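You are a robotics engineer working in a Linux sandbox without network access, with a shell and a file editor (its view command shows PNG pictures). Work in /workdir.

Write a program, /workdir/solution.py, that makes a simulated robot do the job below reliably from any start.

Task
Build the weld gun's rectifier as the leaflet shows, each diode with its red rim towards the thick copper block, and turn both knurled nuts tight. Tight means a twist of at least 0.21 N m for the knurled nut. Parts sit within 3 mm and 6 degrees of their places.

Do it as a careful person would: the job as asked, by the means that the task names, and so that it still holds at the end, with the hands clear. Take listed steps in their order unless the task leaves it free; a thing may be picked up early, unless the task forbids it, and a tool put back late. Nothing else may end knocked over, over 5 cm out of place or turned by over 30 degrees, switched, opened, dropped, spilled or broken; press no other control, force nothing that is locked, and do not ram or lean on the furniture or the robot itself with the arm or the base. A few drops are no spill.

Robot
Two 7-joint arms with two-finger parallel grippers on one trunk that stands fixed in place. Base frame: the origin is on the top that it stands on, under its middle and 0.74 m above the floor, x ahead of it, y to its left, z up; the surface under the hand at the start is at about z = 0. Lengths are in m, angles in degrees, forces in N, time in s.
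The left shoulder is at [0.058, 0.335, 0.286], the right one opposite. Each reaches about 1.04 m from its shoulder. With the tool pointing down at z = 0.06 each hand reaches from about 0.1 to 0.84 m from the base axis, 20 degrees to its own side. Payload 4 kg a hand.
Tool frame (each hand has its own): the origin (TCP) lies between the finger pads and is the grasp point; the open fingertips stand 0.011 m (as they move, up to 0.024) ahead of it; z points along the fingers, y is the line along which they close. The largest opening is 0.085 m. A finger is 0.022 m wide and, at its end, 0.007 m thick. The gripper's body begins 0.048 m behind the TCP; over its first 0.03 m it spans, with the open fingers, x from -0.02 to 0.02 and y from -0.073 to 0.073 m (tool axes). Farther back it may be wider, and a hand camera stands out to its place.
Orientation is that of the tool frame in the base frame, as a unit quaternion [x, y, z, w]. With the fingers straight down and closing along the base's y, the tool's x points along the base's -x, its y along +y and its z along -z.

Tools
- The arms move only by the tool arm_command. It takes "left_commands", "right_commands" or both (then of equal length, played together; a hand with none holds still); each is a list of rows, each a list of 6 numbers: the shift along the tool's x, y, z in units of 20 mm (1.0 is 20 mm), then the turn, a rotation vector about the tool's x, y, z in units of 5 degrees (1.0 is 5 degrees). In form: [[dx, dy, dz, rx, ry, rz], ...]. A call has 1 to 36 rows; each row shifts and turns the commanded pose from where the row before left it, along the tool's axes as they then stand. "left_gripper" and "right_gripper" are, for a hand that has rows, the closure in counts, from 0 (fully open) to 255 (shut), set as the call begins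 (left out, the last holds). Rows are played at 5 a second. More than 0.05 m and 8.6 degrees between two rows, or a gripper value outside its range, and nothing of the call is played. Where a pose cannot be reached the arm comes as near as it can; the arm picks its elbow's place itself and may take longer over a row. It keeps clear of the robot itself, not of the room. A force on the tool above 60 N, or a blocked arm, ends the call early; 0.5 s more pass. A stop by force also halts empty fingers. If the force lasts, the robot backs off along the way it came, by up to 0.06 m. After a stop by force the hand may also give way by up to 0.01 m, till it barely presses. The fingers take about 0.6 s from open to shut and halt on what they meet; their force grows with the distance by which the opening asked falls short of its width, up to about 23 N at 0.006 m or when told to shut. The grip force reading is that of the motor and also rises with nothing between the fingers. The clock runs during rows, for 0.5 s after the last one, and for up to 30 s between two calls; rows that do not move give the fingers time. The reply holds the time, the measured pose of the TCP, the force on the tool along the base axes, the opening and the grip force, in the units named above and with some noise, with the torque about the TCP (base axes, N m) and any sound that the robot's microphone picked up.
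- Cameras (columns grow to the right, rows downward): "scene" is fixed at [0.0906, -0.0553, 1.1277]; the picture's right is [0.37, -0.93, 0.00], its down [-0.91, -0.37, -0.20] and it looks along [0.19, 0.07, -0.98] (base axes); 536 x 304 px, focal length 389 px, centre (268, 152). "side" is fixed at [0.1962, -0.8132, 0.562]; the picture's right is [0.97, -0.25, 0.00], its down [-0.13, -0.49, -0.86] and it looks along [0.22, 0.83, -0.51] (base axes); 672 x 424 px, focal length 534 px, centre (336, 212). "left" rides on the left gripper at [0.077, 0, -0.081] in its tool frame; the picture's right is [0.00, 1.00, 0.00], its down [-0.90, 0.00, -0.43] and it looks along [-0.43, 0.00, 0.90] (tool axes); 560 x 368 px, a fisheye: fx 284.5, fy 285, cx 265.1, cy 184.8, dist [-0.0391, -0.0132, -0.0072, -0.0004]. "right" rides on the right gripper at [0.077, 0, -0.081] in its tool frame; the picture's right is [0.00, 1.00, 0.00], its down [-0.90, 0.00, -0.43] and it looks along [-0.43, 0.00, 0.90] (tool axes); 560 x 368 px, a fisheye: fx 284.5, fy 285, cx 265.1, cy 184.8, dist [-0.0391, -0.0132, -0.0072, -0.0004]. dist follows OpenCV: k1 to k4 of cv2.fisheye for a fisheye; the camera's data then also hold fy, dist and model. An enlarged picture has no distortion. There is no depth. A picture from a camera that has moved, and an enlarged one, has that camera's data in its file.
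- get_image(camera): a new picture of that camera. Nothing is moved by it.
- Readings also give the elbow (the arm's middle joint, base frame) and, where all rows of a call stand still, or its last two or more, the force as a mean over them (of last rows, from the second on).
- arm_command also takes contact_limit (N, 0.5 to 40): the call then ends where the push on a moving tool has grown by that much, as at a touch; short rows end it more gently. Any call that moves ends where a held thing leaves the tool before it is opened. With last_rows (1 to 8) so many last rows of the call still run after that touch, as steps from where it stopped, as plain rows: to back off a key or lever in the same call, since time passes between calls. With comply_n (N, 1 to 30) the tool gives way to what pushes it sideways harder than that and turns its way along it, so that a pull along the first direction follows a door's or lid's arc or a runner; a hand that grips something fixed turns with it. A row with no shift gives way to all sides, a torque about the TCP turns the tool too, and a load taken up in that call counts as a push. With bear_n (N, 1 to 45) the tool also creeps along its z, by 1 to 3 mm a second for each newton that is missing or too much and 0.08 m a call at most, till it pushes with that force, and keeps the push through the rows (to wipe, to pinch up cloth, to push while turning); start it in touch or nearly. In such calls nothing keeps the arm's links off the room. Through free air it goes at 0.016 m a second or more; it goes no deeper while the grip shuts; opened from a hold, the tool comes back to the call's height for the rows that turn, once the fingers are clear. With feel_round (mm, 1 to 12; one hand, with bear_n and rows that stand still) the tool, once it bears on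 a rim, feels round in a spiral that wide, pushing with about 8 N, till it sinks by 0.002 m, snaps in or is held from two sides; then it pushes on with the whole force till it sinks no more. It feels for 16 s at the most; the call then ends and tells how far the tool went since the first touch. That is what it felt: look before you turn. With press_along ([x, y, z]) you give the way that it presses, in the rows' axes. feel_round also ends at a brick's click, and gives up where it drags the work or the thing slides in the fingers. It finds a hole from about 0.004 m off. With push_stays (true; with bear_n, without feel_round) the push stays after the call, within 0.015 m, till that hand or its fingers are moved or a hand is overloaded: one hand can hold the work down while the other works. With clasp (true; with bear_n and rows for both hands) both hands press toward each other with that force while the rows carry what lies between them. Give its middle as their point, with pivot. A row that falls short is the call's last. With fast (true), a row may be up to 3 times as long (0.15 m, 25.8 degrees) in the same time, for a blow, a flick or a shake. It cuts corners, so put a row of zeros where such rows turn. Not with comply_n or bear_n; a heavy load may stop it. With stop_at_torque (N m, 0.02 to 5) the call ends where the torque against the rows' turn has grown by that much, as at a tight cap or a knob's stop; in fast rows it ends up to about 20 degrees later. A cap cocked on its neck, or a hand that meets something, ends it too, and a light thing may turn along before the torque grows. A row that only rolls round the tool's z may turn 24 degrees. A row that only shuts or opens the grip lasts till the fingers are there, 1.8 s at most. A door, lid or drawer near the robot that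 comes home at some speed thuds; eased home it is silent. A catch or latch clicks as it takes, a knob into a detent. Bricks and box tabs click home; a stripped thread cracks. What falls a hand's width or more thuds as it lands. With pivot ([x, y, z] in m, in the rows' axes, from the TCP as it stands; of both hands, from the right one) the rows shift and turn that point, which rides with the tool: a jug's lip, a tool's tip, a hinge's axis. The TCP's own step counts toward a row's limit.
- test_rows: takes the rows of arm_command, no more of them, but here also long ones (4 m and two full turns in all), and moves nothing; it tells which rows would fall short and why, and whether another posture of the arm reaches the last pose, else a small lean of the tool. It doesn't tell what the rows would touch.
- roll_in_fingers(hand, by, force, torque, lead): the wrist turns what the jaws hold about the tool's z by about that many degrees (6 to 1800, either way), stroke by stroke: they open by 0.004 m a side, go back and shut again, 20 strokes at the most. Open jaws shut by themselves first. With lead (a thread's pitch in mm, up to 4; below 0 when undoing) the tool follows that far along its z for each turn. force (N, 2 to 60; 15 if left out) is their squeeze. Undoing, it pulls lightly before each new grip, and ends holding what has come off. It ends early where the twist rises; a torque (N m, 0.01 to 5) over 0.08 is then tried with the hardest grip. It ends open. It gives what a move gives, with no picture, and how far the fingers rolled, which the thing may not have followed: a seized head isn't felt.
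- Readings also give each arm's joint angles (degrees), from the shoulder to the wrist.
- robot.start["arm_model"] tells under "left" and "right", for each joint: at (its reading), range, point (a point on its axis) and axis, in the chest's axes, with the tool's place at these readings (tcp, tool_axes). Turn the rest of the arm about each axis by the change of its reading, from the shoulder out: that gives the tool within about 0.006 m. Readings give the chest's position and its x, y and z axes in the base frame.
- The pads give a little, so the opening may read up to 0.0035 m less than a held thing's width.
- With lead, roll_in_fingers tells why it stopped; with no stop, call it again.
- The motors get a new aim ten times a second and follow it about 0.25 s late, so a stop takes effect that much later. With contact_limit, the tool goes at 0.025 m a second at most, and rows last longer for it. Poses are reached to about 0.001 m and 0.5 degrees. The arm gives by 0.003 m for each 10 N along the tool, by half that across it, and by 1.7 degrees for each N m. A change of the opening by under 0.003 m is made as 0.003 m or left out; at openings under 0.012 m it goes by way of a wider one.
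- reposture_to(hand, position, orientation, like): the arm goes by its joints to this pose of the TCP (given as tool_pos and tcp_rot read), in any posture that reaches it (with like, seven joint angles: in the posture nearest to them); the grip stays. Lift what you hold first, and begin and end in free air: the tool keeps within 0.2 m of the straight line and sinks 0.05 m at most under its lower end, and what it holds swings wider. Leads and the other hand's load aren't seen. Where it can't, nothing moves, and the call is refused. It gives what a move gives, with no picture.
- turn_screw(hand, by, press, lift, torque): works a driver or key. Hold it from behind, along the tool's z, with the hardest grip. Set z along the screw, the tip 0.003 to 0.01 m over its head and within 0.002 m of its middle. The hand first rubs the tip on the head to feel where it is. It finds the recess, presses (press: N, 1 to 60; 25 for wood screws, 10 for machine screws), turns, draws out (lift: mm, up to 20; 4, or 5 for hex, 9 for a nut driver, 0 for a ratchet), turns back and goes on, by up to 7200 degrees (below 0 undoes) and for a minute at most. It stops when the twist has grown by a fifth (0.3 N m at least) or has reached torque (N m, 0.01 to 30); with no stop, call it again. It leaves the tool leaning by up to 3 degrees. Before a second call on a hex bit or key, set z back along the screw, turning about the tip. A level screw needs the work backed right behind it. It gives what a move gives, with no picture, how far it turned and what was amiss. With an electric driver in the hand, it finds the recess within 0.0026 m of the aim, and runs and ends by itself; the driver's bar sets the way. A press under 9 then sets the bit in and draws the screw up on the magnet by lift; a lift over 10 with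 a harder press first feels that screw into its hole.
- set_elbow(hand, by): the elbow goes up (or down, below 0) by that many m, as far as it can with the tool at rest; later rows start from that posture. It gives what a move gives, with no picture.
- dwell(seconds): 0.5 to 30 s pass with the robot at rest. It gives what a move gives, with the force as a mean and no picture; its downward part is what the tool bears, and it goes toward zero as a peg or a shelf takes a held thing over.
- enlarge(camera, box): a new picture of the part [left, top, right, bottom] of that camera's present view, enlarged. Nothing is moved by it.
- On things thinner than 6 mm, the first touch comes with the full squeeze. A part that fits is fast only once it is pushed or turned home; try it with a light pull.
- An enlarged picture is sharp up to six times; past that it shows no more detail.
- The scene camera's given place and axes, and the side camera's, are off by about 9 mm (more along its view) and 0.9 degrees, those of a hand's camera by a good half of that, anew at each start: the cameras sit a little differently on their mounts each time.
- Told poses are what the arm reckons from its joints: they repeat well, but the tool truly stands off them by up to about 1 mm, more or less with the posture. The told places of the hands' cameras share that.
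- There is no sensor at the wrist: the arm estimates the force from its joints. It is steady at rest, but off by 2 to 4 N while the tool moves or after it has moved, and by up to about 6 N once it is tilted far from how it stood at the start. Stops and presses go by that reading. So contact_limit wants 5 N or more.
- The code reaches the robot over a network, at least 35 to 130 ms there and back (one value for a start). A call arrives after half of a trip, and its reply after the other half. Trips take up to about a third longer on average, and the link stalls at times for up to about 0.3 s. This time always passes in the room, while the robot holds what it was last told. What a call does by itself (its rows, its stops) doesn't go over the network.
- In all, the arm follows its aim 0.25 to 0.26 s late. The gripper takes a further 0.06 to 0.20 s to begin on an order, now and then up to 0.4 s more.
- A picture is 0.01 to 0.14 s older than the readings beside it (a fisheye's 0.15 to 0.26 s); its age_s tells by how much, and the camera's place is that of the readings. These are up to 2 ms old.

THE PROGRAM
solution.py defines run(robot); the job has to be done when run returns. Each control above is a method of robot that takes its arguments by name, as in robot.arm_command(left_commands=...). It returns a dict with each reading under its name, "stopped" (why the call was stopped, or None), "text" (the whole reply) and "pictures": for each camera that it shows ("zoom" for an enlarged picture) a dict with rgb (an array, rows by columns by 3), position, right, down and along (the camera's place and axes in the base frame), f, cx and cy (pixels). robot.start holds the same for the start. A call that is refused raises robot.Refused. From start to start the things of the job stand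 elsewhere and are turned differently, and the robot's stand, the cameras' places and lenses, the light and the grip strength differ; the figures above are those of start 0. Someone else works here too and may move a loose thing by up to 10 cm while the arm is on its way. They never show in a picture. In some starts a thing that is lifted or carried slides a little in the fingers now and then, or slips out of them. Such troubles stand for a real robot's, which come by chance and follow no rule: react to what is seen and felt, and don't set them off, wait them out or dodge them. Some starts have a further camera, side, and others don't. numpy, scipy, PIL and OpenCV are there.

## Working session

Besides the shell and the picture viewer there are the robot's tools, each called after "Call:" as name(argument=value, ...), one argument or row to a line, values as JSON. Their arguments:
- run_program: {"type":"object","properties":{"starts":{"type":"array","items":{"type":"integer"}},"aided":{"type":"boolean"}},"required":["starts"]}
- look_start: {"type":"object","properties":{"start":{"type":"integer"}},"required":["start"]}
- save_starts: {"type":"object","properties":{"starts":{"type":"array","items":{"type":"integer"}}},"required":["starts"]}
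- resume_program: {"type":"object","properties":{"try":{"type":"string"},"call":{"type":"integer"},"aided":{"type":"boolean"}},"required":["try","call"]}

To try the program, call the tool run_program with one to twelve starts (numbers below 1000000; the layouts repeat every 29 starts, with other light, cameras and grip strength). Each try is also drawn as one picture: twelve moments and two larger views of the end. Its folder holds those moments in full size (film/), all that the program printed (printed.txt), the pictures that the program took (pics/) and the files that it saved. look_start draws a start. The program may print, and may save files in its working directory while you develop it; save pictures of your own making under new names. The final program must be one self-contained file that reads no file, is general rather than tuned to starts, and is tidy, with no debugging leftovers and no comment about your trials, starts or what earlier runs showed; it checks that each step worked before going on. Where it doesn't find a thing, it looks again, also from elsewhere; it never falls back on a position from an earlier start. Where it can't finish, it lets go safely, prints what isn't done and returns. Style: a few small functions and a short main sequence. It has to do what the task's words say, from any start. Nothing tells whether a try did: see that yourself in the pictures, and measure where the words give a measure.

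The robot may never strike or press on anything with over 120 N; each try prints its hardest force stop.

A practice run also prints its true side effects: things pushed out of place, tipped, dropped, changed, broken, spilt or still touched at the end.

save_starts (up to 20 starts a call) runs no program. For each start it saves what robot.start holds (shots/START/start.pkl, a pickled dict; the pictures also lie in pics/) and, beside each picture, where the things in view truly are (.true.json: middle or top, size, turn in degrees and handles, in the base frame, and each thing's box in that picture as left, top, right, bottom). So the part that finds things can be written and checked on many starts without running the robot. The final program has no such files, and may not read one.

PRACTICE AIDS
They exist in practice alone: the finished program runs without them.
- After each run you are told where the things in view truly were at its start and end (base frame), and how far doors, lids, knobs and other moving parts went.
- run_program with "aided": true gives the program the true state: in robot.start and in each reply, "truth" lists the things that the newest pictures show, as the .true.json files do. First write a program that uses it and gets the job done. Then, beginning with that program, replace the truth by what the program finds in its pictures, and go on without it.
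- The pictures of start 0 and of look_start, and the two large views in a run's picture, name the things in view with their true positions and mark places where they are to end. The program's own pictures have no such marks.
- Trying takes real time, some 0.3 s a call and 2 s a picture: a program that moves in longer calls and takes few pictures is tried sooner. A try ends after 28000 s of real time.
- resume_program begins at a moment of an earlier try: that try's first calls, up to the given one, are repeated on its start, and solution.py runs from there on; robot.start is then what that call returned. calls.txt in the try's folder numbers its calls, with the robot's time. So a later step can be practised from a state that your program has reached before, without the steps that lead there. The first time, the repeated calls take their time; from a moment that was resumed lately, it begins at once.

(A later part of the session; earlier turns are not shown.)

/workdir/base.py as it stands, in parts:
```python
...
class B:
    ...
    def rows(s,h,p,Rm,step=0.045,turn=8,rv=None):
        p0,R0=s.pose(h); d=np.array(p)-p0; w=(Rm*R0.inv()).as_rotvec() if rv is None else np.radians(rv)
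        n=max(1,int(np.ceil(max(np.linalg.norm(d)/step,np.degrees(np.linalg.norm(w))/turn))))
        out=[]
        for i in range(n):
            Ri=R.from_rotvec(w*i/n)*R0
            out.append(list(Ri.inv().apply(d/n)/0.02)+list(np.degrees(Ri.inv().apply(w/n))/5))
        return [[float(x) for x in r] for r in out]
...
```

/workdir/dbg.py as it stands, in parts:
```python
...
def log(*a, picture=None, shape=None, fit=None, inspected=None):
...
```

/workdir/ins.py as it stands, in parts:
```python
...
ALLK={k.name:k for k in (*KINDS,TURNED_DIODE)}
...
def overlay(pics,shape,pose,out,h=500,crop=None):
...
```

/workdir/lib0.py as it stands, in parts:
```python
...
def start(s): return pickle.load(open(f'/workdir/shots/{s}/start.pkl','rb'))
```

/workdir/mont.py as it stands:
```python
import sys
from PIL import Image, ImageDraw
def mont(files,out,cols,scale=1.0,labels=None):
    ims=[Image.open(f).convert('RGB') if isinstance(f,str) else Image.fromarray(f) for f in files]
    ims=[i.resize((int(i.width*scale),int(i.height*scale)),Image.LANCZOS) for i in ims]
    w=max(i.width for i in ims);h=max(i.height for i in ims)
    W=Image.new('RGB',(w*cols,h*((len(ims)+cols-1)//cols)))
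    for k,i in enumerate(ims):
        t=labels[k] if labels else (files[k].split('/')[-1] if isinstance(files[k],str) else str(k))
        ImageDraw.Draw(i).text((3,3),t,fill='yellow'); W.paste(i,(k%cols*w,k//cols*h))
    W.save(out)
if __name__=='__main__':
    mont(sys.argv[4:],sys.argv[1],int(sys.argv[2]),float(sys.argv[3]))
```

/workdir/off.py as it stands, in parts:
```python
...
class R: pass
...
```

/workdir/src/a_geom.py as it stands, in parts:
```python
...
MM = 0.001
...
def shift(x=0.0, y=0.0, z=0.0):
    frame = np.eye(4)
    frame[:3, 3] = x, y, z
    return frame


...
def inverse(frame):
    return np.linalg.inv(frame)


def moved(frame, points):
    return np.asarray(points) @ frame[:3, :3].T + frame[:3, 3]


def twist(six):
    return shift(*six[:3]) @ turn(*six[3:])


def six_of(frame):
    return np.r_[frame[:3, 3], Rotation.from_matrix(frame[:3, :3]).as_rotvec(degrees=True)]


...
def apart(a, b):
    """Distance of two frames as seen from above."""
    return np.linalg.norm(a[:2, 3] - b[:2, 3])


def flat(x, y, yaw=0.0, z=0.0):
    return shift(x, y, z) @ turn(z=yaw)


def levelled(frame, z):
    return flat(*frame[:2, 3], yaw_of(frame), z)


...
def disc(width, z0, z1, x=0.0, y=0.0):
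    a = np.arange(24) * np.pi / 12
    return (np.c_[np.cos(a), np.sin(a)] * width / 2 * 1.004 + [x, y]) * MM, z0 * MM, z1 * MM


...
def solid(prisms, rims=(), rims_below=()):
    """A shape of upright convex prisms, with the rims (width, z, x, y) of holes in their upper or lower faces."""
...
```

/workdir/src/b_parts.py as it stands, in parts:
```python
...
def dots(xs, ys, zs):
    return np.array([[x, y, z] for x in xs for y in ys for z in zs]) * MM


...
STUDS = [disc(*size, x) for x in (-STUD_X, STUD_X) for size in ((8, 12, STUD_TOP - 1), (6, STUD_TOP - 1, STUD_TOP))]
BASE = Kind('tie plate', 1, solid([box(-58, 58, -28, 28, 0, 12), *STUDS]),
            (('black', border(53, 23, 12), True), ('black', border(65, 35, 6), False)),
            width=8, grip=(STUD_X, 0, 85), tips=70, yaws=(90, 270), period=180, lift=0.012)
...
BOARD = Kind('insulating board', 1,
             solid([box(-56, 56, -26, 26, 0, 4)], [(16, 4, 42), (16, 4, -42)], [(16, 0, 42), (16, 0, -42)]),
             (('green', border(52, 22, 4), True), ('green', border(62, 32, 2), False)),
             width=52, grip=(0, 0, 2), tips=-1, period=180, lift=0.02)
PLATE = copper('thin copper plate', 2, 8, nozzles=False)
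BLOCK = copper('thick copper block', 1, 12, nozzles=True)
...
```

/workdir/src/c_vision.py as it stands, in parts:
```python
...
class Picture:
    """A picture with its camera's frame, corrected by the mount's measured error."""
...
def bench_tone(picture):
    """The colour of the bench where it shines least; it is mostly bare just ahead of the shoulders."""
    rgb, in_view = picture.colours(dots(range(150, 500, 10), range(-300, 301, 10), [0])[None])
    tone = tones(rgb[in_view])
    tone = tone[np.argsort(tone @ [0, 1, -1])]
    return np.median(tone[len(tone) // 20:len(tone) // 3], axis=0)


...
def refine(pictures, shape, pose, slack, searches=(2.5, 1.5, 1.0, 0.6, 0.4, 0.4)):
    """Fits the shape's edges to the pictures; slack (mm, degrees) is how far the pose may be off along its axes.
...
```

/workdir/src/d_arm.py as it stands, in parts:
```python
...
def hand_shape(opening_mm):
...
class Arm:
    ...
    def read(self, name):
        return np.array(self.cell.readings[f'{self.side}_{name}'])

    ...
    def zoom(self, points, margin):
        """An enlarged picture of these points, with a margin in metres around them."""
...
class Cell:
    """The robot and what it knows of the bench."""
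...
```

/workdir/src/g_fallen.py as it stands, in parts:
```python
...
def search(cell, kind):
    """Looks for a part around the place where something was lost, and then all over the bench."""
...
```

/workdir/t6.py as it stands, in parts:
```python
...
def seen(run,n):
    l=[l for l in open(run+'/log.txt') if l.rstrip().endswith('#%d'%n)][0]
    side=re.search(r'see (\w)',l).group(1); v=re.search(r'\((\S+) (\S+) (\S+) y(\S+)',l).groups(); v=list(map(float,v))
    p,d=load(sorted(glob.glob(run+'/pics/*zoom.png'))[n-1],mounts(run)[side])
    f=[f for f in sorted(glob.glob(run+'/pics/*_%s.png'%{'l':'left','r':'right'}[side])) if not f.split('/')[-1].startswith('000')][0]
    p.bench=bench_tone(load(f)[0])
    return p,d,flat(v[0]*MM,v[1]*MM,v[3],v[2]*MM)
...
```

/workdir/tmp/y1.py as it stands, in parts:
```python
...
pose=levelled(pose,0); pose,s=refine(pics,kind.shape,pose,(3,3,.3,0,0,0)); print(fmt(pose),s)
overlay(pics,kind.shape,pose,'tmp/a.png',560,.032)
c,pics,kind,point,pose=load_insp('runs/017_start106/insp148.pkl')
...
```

```bash
cd /workdir && cat > rl.py <<'E'
exec(open('/workdir/ins.py').read())
import json
from PIL import Image
def load(f,mount=np.eye(4)):
    d=json.load(open(f[:-4]+'.json')); d['rgb']=np.array(Image.open(f).convert('RGB')); return Picture(d,mount),d
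class Run:
    def __init__(s,run):
        s.run=run='runs/'+run; s.L=open(run+'/log.txt').read().split('\n'); s.mount={}; s.seen={}; k=0; side=None
        s.Z=sorted(glob.glob(run+'/pics/*zoom.png'),key=lambda f:int(f.split('/')[-1].split('_')[0]))
        for i,l in enumerate(s.L):
            m=re.search(r'see (\w) ([a-z ]+) \((\S+) (\S+) (\S+) y(\S+) t(\S+)\).*score (\S+) #(\d+)',l)
            if m:
                side=m.group(1); v=list(map(float,m.groups()[2:8]))
                s.seen[int(m.group(9))]=dict(line=i,side=side,kind=ALLK[m.group(2)],pose=flat(v[0]*MM,v[1]*MM,v[3],v[2]*MM),tilt=v[4],score=v[5],zoom=k,t=int(l.split()[0])); k+=1
            elif 'INSPECT' in l:
                k+=len(pickle.load(open(run+'/insp%03d.pkl'%int(l.split('#')[-1]),'rb'))['pics'])
            if ' mount ' in l: s.mount[side]=twist(np.array(l.split('[')[1].split(']')[0].split(),float)*[MM,MM,MM,1,1,1])
        s.bench={}
    def pic(s,n):
        e=s.seen[n]; p,d=load(s.Z[e['zoom']],s.mount[e['side']]); side={'l':'left','r':'right'}[e['side']]
        if side not in s.bench:
            f=[f for f in sorted(glob.glob(s.run+'/pics/*_%s.png'%side)) if not f.split('/')[-1].startswith('000')][0]; s.bench[side]=bench_tone(load(f)[0])
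        p.bench=s.bench[side]; r=R(); r.start=start(0); s.cam=Cell(r).arms[0].camera
        p.tool=p.told@inverse(s.cam)
        return p
E
cat > tmp/y4.py <<'E'
exec(open('/workdir/rl.py').read())
TIPS=solid(STUDS); fs=[]
for run in sorted(glob.glob('runs/017*')):
    r=Run(run[5:]); 
    for n,e in r.seen.items():
        p=r.seen.get(n-1)
        if e['kind'] is BASE and p and p['kind'] in (BOARD,PLATE,BLOCK) and .089<p['pose'][2,3]<.097:
            pic=r.pic(n); pic.screens=[(p['kind'].shape,p['pose']),(hand_shape(p['kind'].width),pic.tool)]
            prior=levelled(e['pose'],0); out=[]
            for d in (shift(),shift(1.5*MM),shift(-1.5*MM),shift(0,1.5*MM)):
                q,s=refine([pic],TIPS,prior@d,(2,2,1,0,0,1),(2.5,1.5,1,.6,.4,.4)); out.append((s,q))
            s,q=max(out,key=first)
            nxt=[x for m,x in r.seen.items() if m>n and x['kind'] is p['kind']][:3]
            ok=nxt[0]['pose'][2,3]<.084
            fin=[x for x in nxt if x['pose'][2,3]<.07]
            print(run[14:],n,p['kind'].name[-5:],'ok' if ok else 'FAIL','studs-base',(six_of(inverse(prior)@q)[[0,1,2,5]]*[1e3,1e3,1e3,1]).round(1),'s',np.round([o[0] for o in out],2),'spread',np.ptp([o[1][:2,3]*1e3 for o in out],axis=0).round(1),
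                  'final-studs',(inverse(q)@fin[0]['pose'])[:2,3].round(4)*1e3 if fin and ok else '')
            if len(fs)<6 and (n in(167,204) or len(fs)<4 and n%3==0): fs.append('tmp/s%d.png'%len(fs)); overlay([pic],TIPS,q,fs[-1],560)
mont('tmp/m.png',3,1,fs) if 0 else __import__('os').system('python3 mont.py tmp/m.png 3 1 '+' '.join(fs))
E
python3 tmp/y4.py
```

```text
0 75 board ok studs-base [ 0.2 -0.  -0.1  0. ] s [0.53 0.43 0.42 0.26] spread [1.7 1.8] final-studs [ 0.8 -0.1]
0 104 plate ok studs-base [ 0.4  0.2  0.8 -0.2] s [0.54 0.35 0.38 0.23] spread [1.5 2. ] final-studs [-0.4  0.1]
0 124 block ok studs-base [ 0.   0.3 -0.3  0.3] s [0.46 0.42 0.39 0.24] spread [1.5 2.6] final-studs [-0.5 -0.5]
102 102 board ok studs-base [ 0.  -0.   0.1 -0. ] s [0.57 0.53 0.41 0.26] spread [1.2 1.2] final-studs [-0.2  0.5]
103 170 board ok studs-base [-0.2  0.   0.2  0.1] s [0.56 0.42 0.41 0.31] spread [1.6 1.7] final-studs [0.  0.4]
103 180 plate ok studs-base [0.3 0.1 0.5 0.1] s [0.51 0.24 0.46 0.25] spread [1.7 1.1] final-studs [-0.6 -0.3]
106 78 board FAIL studs-base [-1.9 -0.1 -0.2  0.1] s [0.38 0.25 0.5  0.29] spread [3.1 1.7] final-studs 
106 81 board FAIL studs-base [-1.3 -0.1 -0.3  0.2] s [0.42 0.28 0.48 0.33] spread [2.7 1.2] final-studs 
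106 84 board ok studs-base [-2.  -0.1  0.2  0. ] s [0.42 0.24 0.45 0.3 ] spread [3.2 1.1] final-studs [ 0.7 -0.4]
106 142 plate ok studs-base [ 0.4 -0.   0.8  0. ] s [0.56 0.35 0.25 0.27] spread [3.2 1.7] final-studs [-0.7  0.2]
106 167 block FAIL studs-base [ 1.3 -0.1 -0.  -0. ] s [0.29 0.38 0.25 0.29] spread [2.3 1.7] final-studs 
106 170 block FAIL studs-base [ 1.5 -0.1  0.  -0. ] s [0.2  0.4  0.22 0.24] spread [2.7 2.2] final-studs 
106 173 block FAIL studs-base [ 1.4 -0.1 -0.1 -0. ] s [0.25 0.44 0.2  0.21] spread [2.8 2.3] final-studs 
106 176 block FAIL studs-base [ 1.7 -0.4  0.2 -0.2] s [0.32 0.44 0.22 0.28] spread [3.  1.6] final-studs 
106 179 block FAIL studs-base [ 1.5 -0.3 -0.1 -0.2] s [0.28 0.43 0.28 0.21] spread [2.8 1.6] final-studs 
106 182 block FAIL studs-base [1.8 0.1 0.  0. ] s [0.25 0.43 0.29 0.26] spread [3.2 1.8] final-studs 
106 185 block FAIL studs-base [1.7 0.1 0.1 0. ] s [0.24 0.38 0.28 0.23] spread [2.8 1.9] final-studs 
106 188 block FAIL studs-base [ 1.8 -0.   0.1  0.1] s [0.26 0.42 0.21 0.22] spread [3.5 2.1] final-studs 
106 191 block FAIL studs-base [ 2.  -0.1 -0.1 -0.1] s [0.28 0.41 0.24 0.24] spread [3.1 2.2] final-studs 
106 194 block FAIL studs-base [ 1.7 -0.1 -0.1  0. ] s [0.26 0.4  0.17 0.25] spread [3.3 1.4] final-studs 
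106 204 block ok studs-base [ 0.4 -0.  -0.2  0. ] s [0.45 0.42 0.4  0.25] spread [2.7 2. ] final-studs [-0.1 -0.1]
108 107 board ok studs-base [0.5 0.1 0.1 0.1] s [0.49 0.43 0.43 0.27] spread [2.  2.2] final-studs [-1.   0.3]
109 72 board ok studs-base [-0.1 -0.   0.3  0. ] s [0.56 0.51 0.45 0.28] spread [1.2 1.3] final-studs [-0.7 -0.3]
11 85 board ok studs-base [-0.   0.   0.5  0. ] s [0.61 0.49 0.39 0.26] spread [1.4 0.8] final-studs [-0.1  0.1]
3 77 board ok studs-base [ 0.  -0.   0.2 -0. ] s [0.58 0.47 0.31 0.34] spread [1.6 2.3] final-studs [ 0.1 -0.4]
3 109 plate ok studs-base [-0.1 -0.   0.6  0.1] s [0.46 0.35 0.27 0.22] spread [2. 2.] final-studs [0.6 0.4]
3 130 block FAIL studs-base [-1.4  0.  -0.1 -0.1] s [0.41 0.24 0.43 0.24] spread [2.4 2.3] final-studs 
3 133 block ok studs-base [-1.2 -0.1  0.8 -0. ] s [0.48 0.25 0.37 0.26] spread [2.4 2.5] final-studs [ 1.1 -0.1]
3 189 plate ok studs-base [ 0.1  0.1  0.6 -0. ] s [0.69 0.51 0.36 0.35] spread [1.5 2.1] final-studs [ 0. -0.]
```

View /workdir/tmp/m.png

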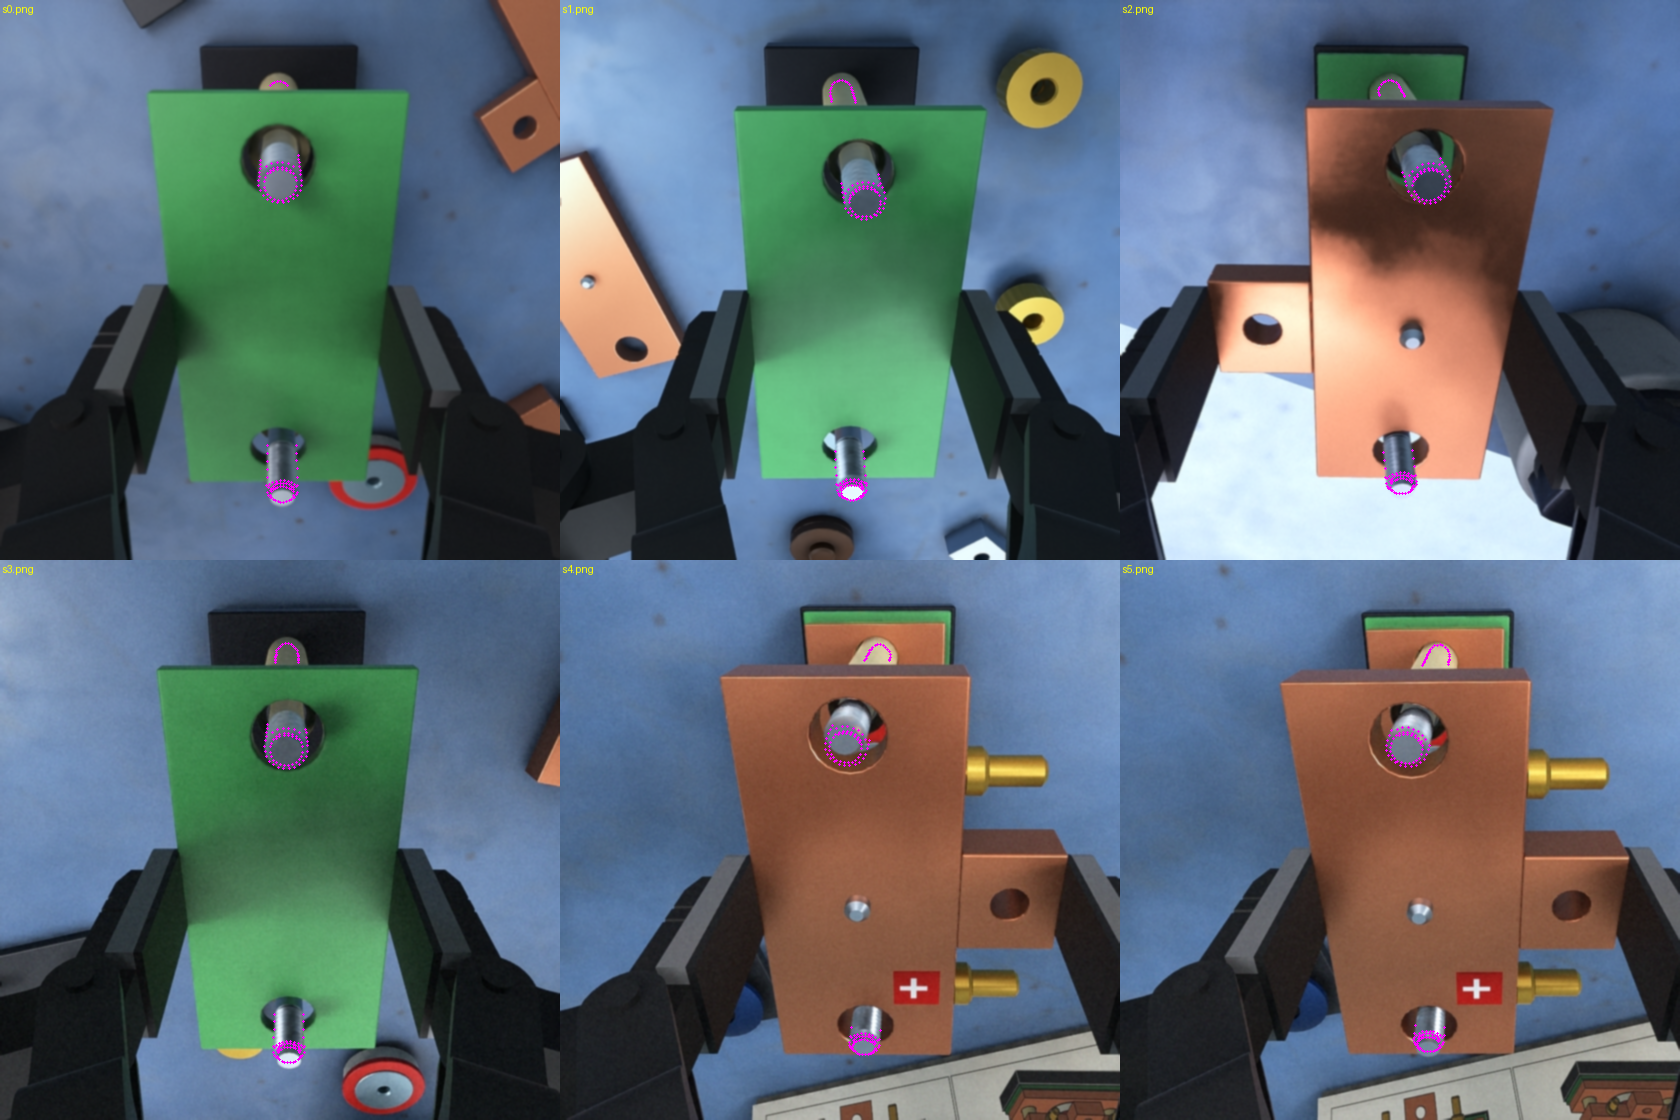

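```bash
cd /workdir && cat > tmp/y4.py <<'E'
exec(open('/workdir/rl.py').read())
data=[]
for run in sorted(glob.glob('runs/017*')):
    r=Run(run[5:]); 
    for n,e in r.seen.items():
        p=r.seen.get(n-1)
        if e['kind'] is BASE and p and p['kind'] in (BOARD,PLATE,BLOCK) and .089<p['pose'][2,3]<.097 and not (run.endswith('106') and 173<n<200):
            pic=r.pic(n); pic.screens=[(p['kind'].shape,p['pose']),(hand_shape(p['kind'].width),pic.tool)]
            nxt=[x for m,x in r.seen.items() if m>n and x['kind'] is p['kind']][:3]
            data.append((run[14:],n,pic,levelled(e['pose'],0),nxt[0]['pose'][2,3]<.084))
def tips(top,rim,zr):
    return solid([disc(8,90,top,x) for x in (-42,42)],[(rim,zr,x) for x in (-42,42)] if rim else [])
def fit(pic,sh,prior):
    return max((refine([pic],sh,prior@shift(*d),(1,1,.7,0,0,.6),(1,.6,.4,.4))[::-1] for d in dots((-2,-1,0,1,2),(-1,0,1),[0])),key=first)
for name,sh in dict(old=solid([disc(*size, x) for x in (-42,42) for size in ((8, 90, 110), (6, 110, 111))]),a=tips(110,0,0),b=tips(110,5.5,111),c=tips(109.5,5.5,111),d=tips(110.5,0,0),e=tips(110,6,111.5)).items():
    t=time.time(); res=[fit(pic,sh,prior) for _,_,pic,prior,_ in data]; res2=[fit(pic,sh,prior@shift(.0007,-.0006)) for _,_,pic,prior,_ in data]
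    print(name,'score',np.mean([r[0] for r in res]).round(2),np.min([r[0] for r in res]).round(2),'repeat',np.max([apart(a[1],b[1]) for a,b in zip(res,res2)]).round(5)*1e3,round((time.time()-t)/len(data)/2,2))
    print('  ',' '.join('%s%.1f'%('' if d[4] else 'F',(inverse(d[3])@r[1])[0,3]*1e3) for d,r in zip(data,res)))
    print('   z',' '.join('%.1f'%(r[1][2,3]*1e3) for r in res))
E
python3 tmp/y4.py
```

```text
old score 0.55 0.44 repeat 1.79 0.09
   -0.0 0.2 0.1 0.0 -0.1 0.0 F-1.9 F-2.0 -2.0 0.2 F1.1 F1.2 F1.9 0.6 1.1 -0.1 -0.0 0.0 -0.1 F-1.7 -1.0 0.1
   z -0.2 0.3 -0.2 0.1 0.3 0.4 -0.1 0.2 0.2 0.2 -0.2 -0.1 0.2 -0.1 0.2 0.3 0.5 0.2 -0.1 0.1 0.3 0.6
a score 0.63 0.44 repeat 3.07 0.08
   0.9 0.9 0.8 -0.5 1.0 0.3 F-2.0 F-2.0 -2.0 0.2 F1.9 F2.0 F1.7 1.1 1.1 -0.8 -0.6 0.8 -0.7 F-1.4 -1.1 0.7
   z 0.2 0.1 0.1 0.1 -0.1 0.5 0.2 0.2 0.2 0.1 0.1 0.2 0.1 0.1 0.1 -0.2 -0.0 -0.2 -0.0 -0.2 -0.2 -0.1
b score 0.48 0.39 repeat 2.32 0.09
   0.0 0.9 0.8 -0.6 1.0 0.2 F-1.9 F-2.0 -2.0 0.0 F1.9 F1.0 F1.9 1.0 1.0 -0.4 -0.2 -0.0 -0.1 F-1.5 -1.1 0.3
   z 0.2 -0.1 0.1 0.3 -0.1 0.1 0.1 0.2 0.2 0.3 0.2 -0.1 -0.1 0.2 0.1 0.5 0.4 -0.1 0.3 -0.1 -0.2 0.5
c score 0.47 0.33 repeat 2.5 0.08
   0.7 0.8 0.7 -0.2 1.0 0.1 F-1.7 F-0.3 -0.2 0.0 F0.8 F1.0 F1.9 0.9 -0.9 -0.5 -0.2 0.7 -0.6 F-1.3 -1.2 0.3
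   z 0.3 0.2 0.2 0.0 -0.1 0.0 -0.1 -0.0 -0.1 0.3 -0.1 -0.1 -0.0 -0.1 -0.1 0.1 0.4 0.0 0.1 0.2 0.1 0.3
d score 0.62 0.44 repeat 3.87 0.08
   1.1 1.1 0.9 -0.8 0.7 0.3 F-2.1 F-2.1 -2.0 0.8 F1.1 F2.1 F1.8 0.9 1.2 -0.8 -0.7 0.0 -0.9 F-1.6 -1.8 0.3
   z 0.2 0.0 -0.1 0.1 0.3 0.1 -0.1 -0.2 -0.2 0.1 -0.3 0.1 -0.0 -0.3 0.2 0.2 -0.0 -0.0 -0.0 -0.3 0.0 0.2
e score 0.64 0.48 repeat 1.57 0.09
   0.4 0.2 0.6 -0.0 -1.3 0.1 F-1.1 F-1.2 -1.2 0.4 F1.9 F2.2 F2.1 0.8 0.7 -0.3 -0.1 0.5 -0.6 F-1.4 -1.3 0.1
   z 0.5 0.2 -0.0 -0.4 0.2 0.1 0.3 0.4 0.4 0.3 -0.0 0.1 -0.1 0.1 0.0 0.2 0.1 -0.0 0.4 0.5 0.3 0.2
```

```bash
cd /workdir && cat > tmp/y5.py <<'E'
src=open('/workdir/tmp/y4.py').read(); exec(src[:src.index('for name,sh')])
sh=solid([disc(*size, x) for x in (-42,42) for size in ((8, 90, 110), (6, 110, 111))]); rows=[]
for i in (0,1,3,4,9,13,16,21):
    _,n,pic,prior,ok=data[i]; s,q=fit(pic,sh,prior); col=[]
    for x in (-42,42):
        one=solid([disc(*size, x) for size in ((8, 100, 110), (6, 110, 111))]); overlay([pic],one,q,'tmp/a.png',210,.009); a=cv2.imread('tmp/a.png')
        one.points=one.points*0+[1,1,1]; overlay([pic],one,q,'tmp/a.png',210,.009); col.append((np.linalg.norm(moved(q,one.middle)-pic.frame[:3,3]),np.vstack([a,cv2.imread('tmp/a.png')])))
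    rows.append(np.vstack([c[1] for c in sorted(col,key=first)]))
cv2.imwrite('tmp/m.png',np.hstack(rows))
E
python3 tmp/y5.py
```

```text
(no output)
```

View /workdir/tmp/m.png

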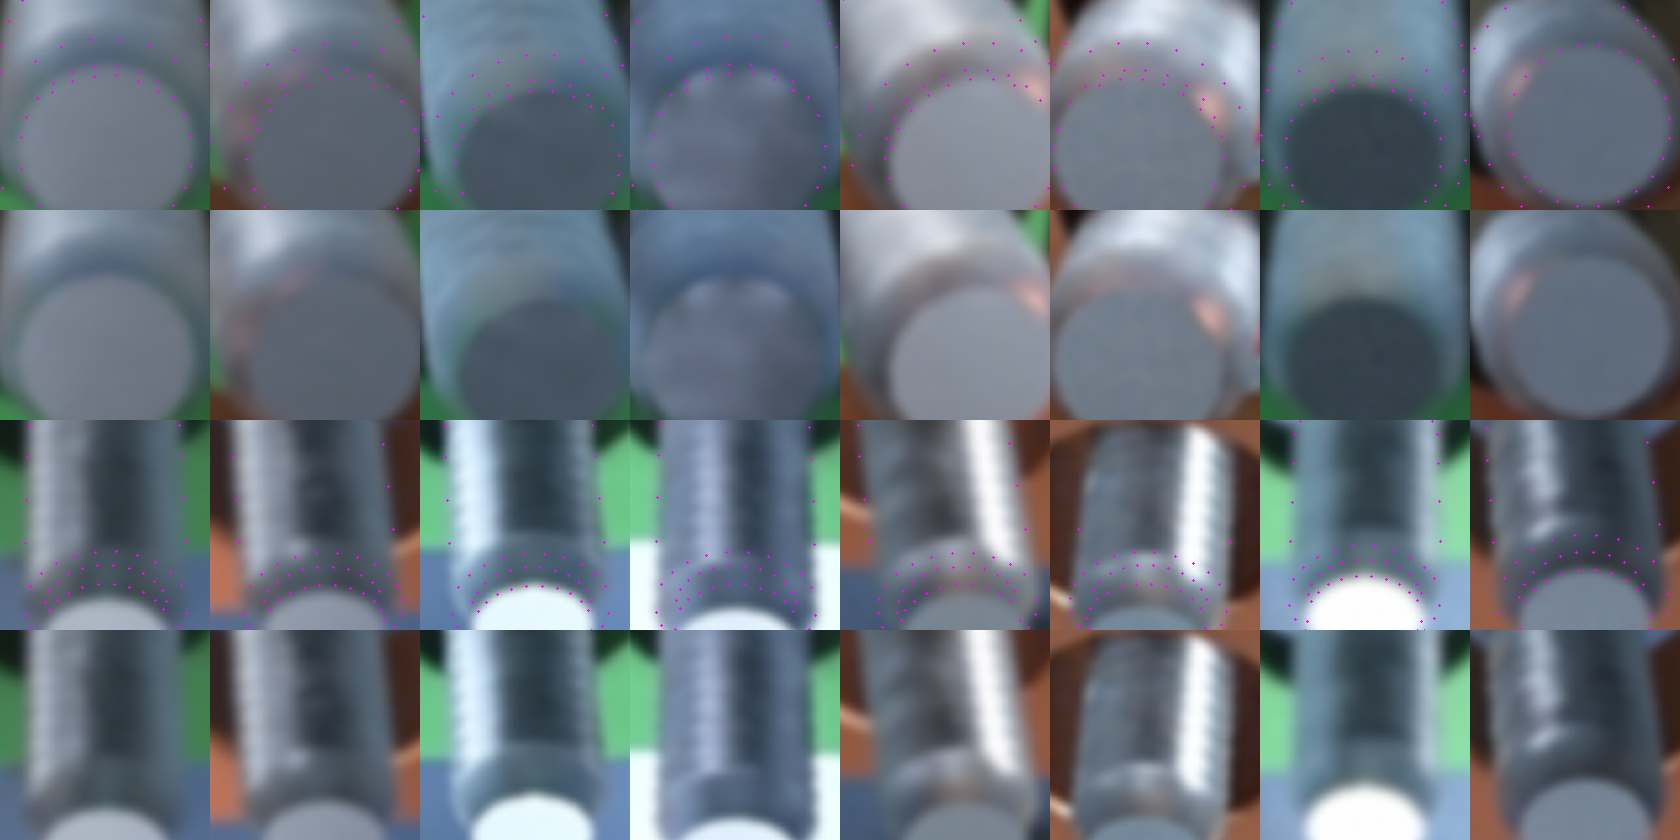

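```bash
cd /workdir && cat > tmp/y5.py <<'E'
src=open('/workdir/tmp/y4.py').read(); exec(src[:src.index('for name,sh')])
def fit(pic,sh,prior):
    return max((refine([pic],sh,prior@shift(*d),(1,1,.7,0,0,.6),(1,.6,.4,.4))[::-1] for d in dots((-2,-1,0,1,2),(-1,0,1),[0])),key=first)
for top,rim,zr in [(109.5,6,112),(110,6,112),(109,6,112),(110,5.6,112),(109.5,5.6,112),(109.5,5.6,111.5),(110,5.6,112.5),(109.5,6,112.5)]:
    sh=tips(top,rim,zr)
    res=[fit(pic,sh,prior) for _,_,pic,prior,_ in data]; res2=[fit(pic,sh,prior@shift(.0007,-.0006)) for _,_,pic,prior,_ in data]
    rep=[apart(a[1],b[1])*1e3 for a,b in zip(res,res2)]
    print(top,rim,zr,'score',np.mean([r[0] for r in res]).round(2),np.min([r[0] for r in res]).round(2),'repeat',np.max(rep).round(1),np.mean(rep).round(2),'z',np.mean([r[1][2,3]*1e3 for r in res]).round(2))
    print('  ',' '.join('%s%.1f'%('' if d[4] else 'F',(inverse(d[3])@r[1])[0,3]*1e3) for d,r in zip(data,res)))
E
python3 tmp/y5.py
```

```text
109.5 6 112 score 0.71 0.5 repeat 1.5 0.36 z 0.05
   0.7 0.8 0.8 -0.3 -0.6 0.1 F-1.9 F-1.9 -1.9 0.5 F2.5 F2.3 F2.3 1.1 1.0 -0.3 -0.2 0.5 -0.6 F-1.4 -1.3 0.1
110 6 112 score 0.72 0.32 repeat 4.9 0.45 z 0.07
   0.7 0.8 0.9 -0.3 0.4 0.3 F-1.9 F-2.0 -1.9 0.4 F2.3 F2.5 F-2.2 1.0 1.1 -0.3 -0.2 0.5 -0.6 F-1.4 -1.3 0.1
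109 6 112 score 0.63 0.32 repeat 5.0 0.56 z 0.06
   0.7 0.8 0.9 -1.0 0.1 -0.0 F-1.9 F-1.9 -1.9 0.7 F2.3 F-2.0 F2.0 0.5 1.1 -0.3 -0.2 0.5 -0.6 F-1.4 -1.6 0.1
110 5.6 112 score 0.57 0.34 repeat 1.4 0.48 z 0.04
   0.9 0.9 1.0 -0.4 0.1 0.1 F-2.0 F-2.0 -2.0 0.6 F2.0 F2.4 F2.1 0.8 1.2 -0.6 -0.0 0.8 -0.8 F-1.6 -1.5 -0.1
109.5 5.6 112 score 0.56 0.4 repeat 2.2 0.45 z 0.0
   0.9 0.6 0.4 -0.6 2.1 0.1 F-1.8 F-1.8 -1.7 0.2 F2.4 F2.1 F2.3 1.0 1.0 -0.6 -0.1 0.8 -0.4 F-1.2 -1.1 -0.1
109.5 5.6 111.5 score 0.54 0.4 repeat 1.8 0.66 z 0.08
   0.8 0.9 0.9 0.2 2.1 0.1 F-1.8 F-1.2 -1.9 0.6 F2.2 F2.1 F1.9 0.1 0.1 -0.5 -0.1 0.7 -0.2 F-1.0 -0.9 -0.2
110 5.6 112.5 score 0.57 0.33 repeat 5.1 0.83 z -0.06
   1.1 0.8 0.6 -2.0 0.9 0.1 F-2.0 F-2.0 -1.9 0.8 F1.9 F-1.9 F-1.9 1.2 1.0 -0.7 -0.2 0.9 -0.5 F-1.2 -1.2 0.8
109.5 6 112.5 score 0.62 0.31 repeat 4.7 0.84 z -0.14
   0.7 0.8 0.9 -2.0 0.3 0.1 F-1.9 F-2.0 -1.9 0.7 F1.7 F-2.0 F-2.0 0.9 1.1 -0.3 -0.7 0.8 -0.8 F-1.6 -1.6 0.3
```

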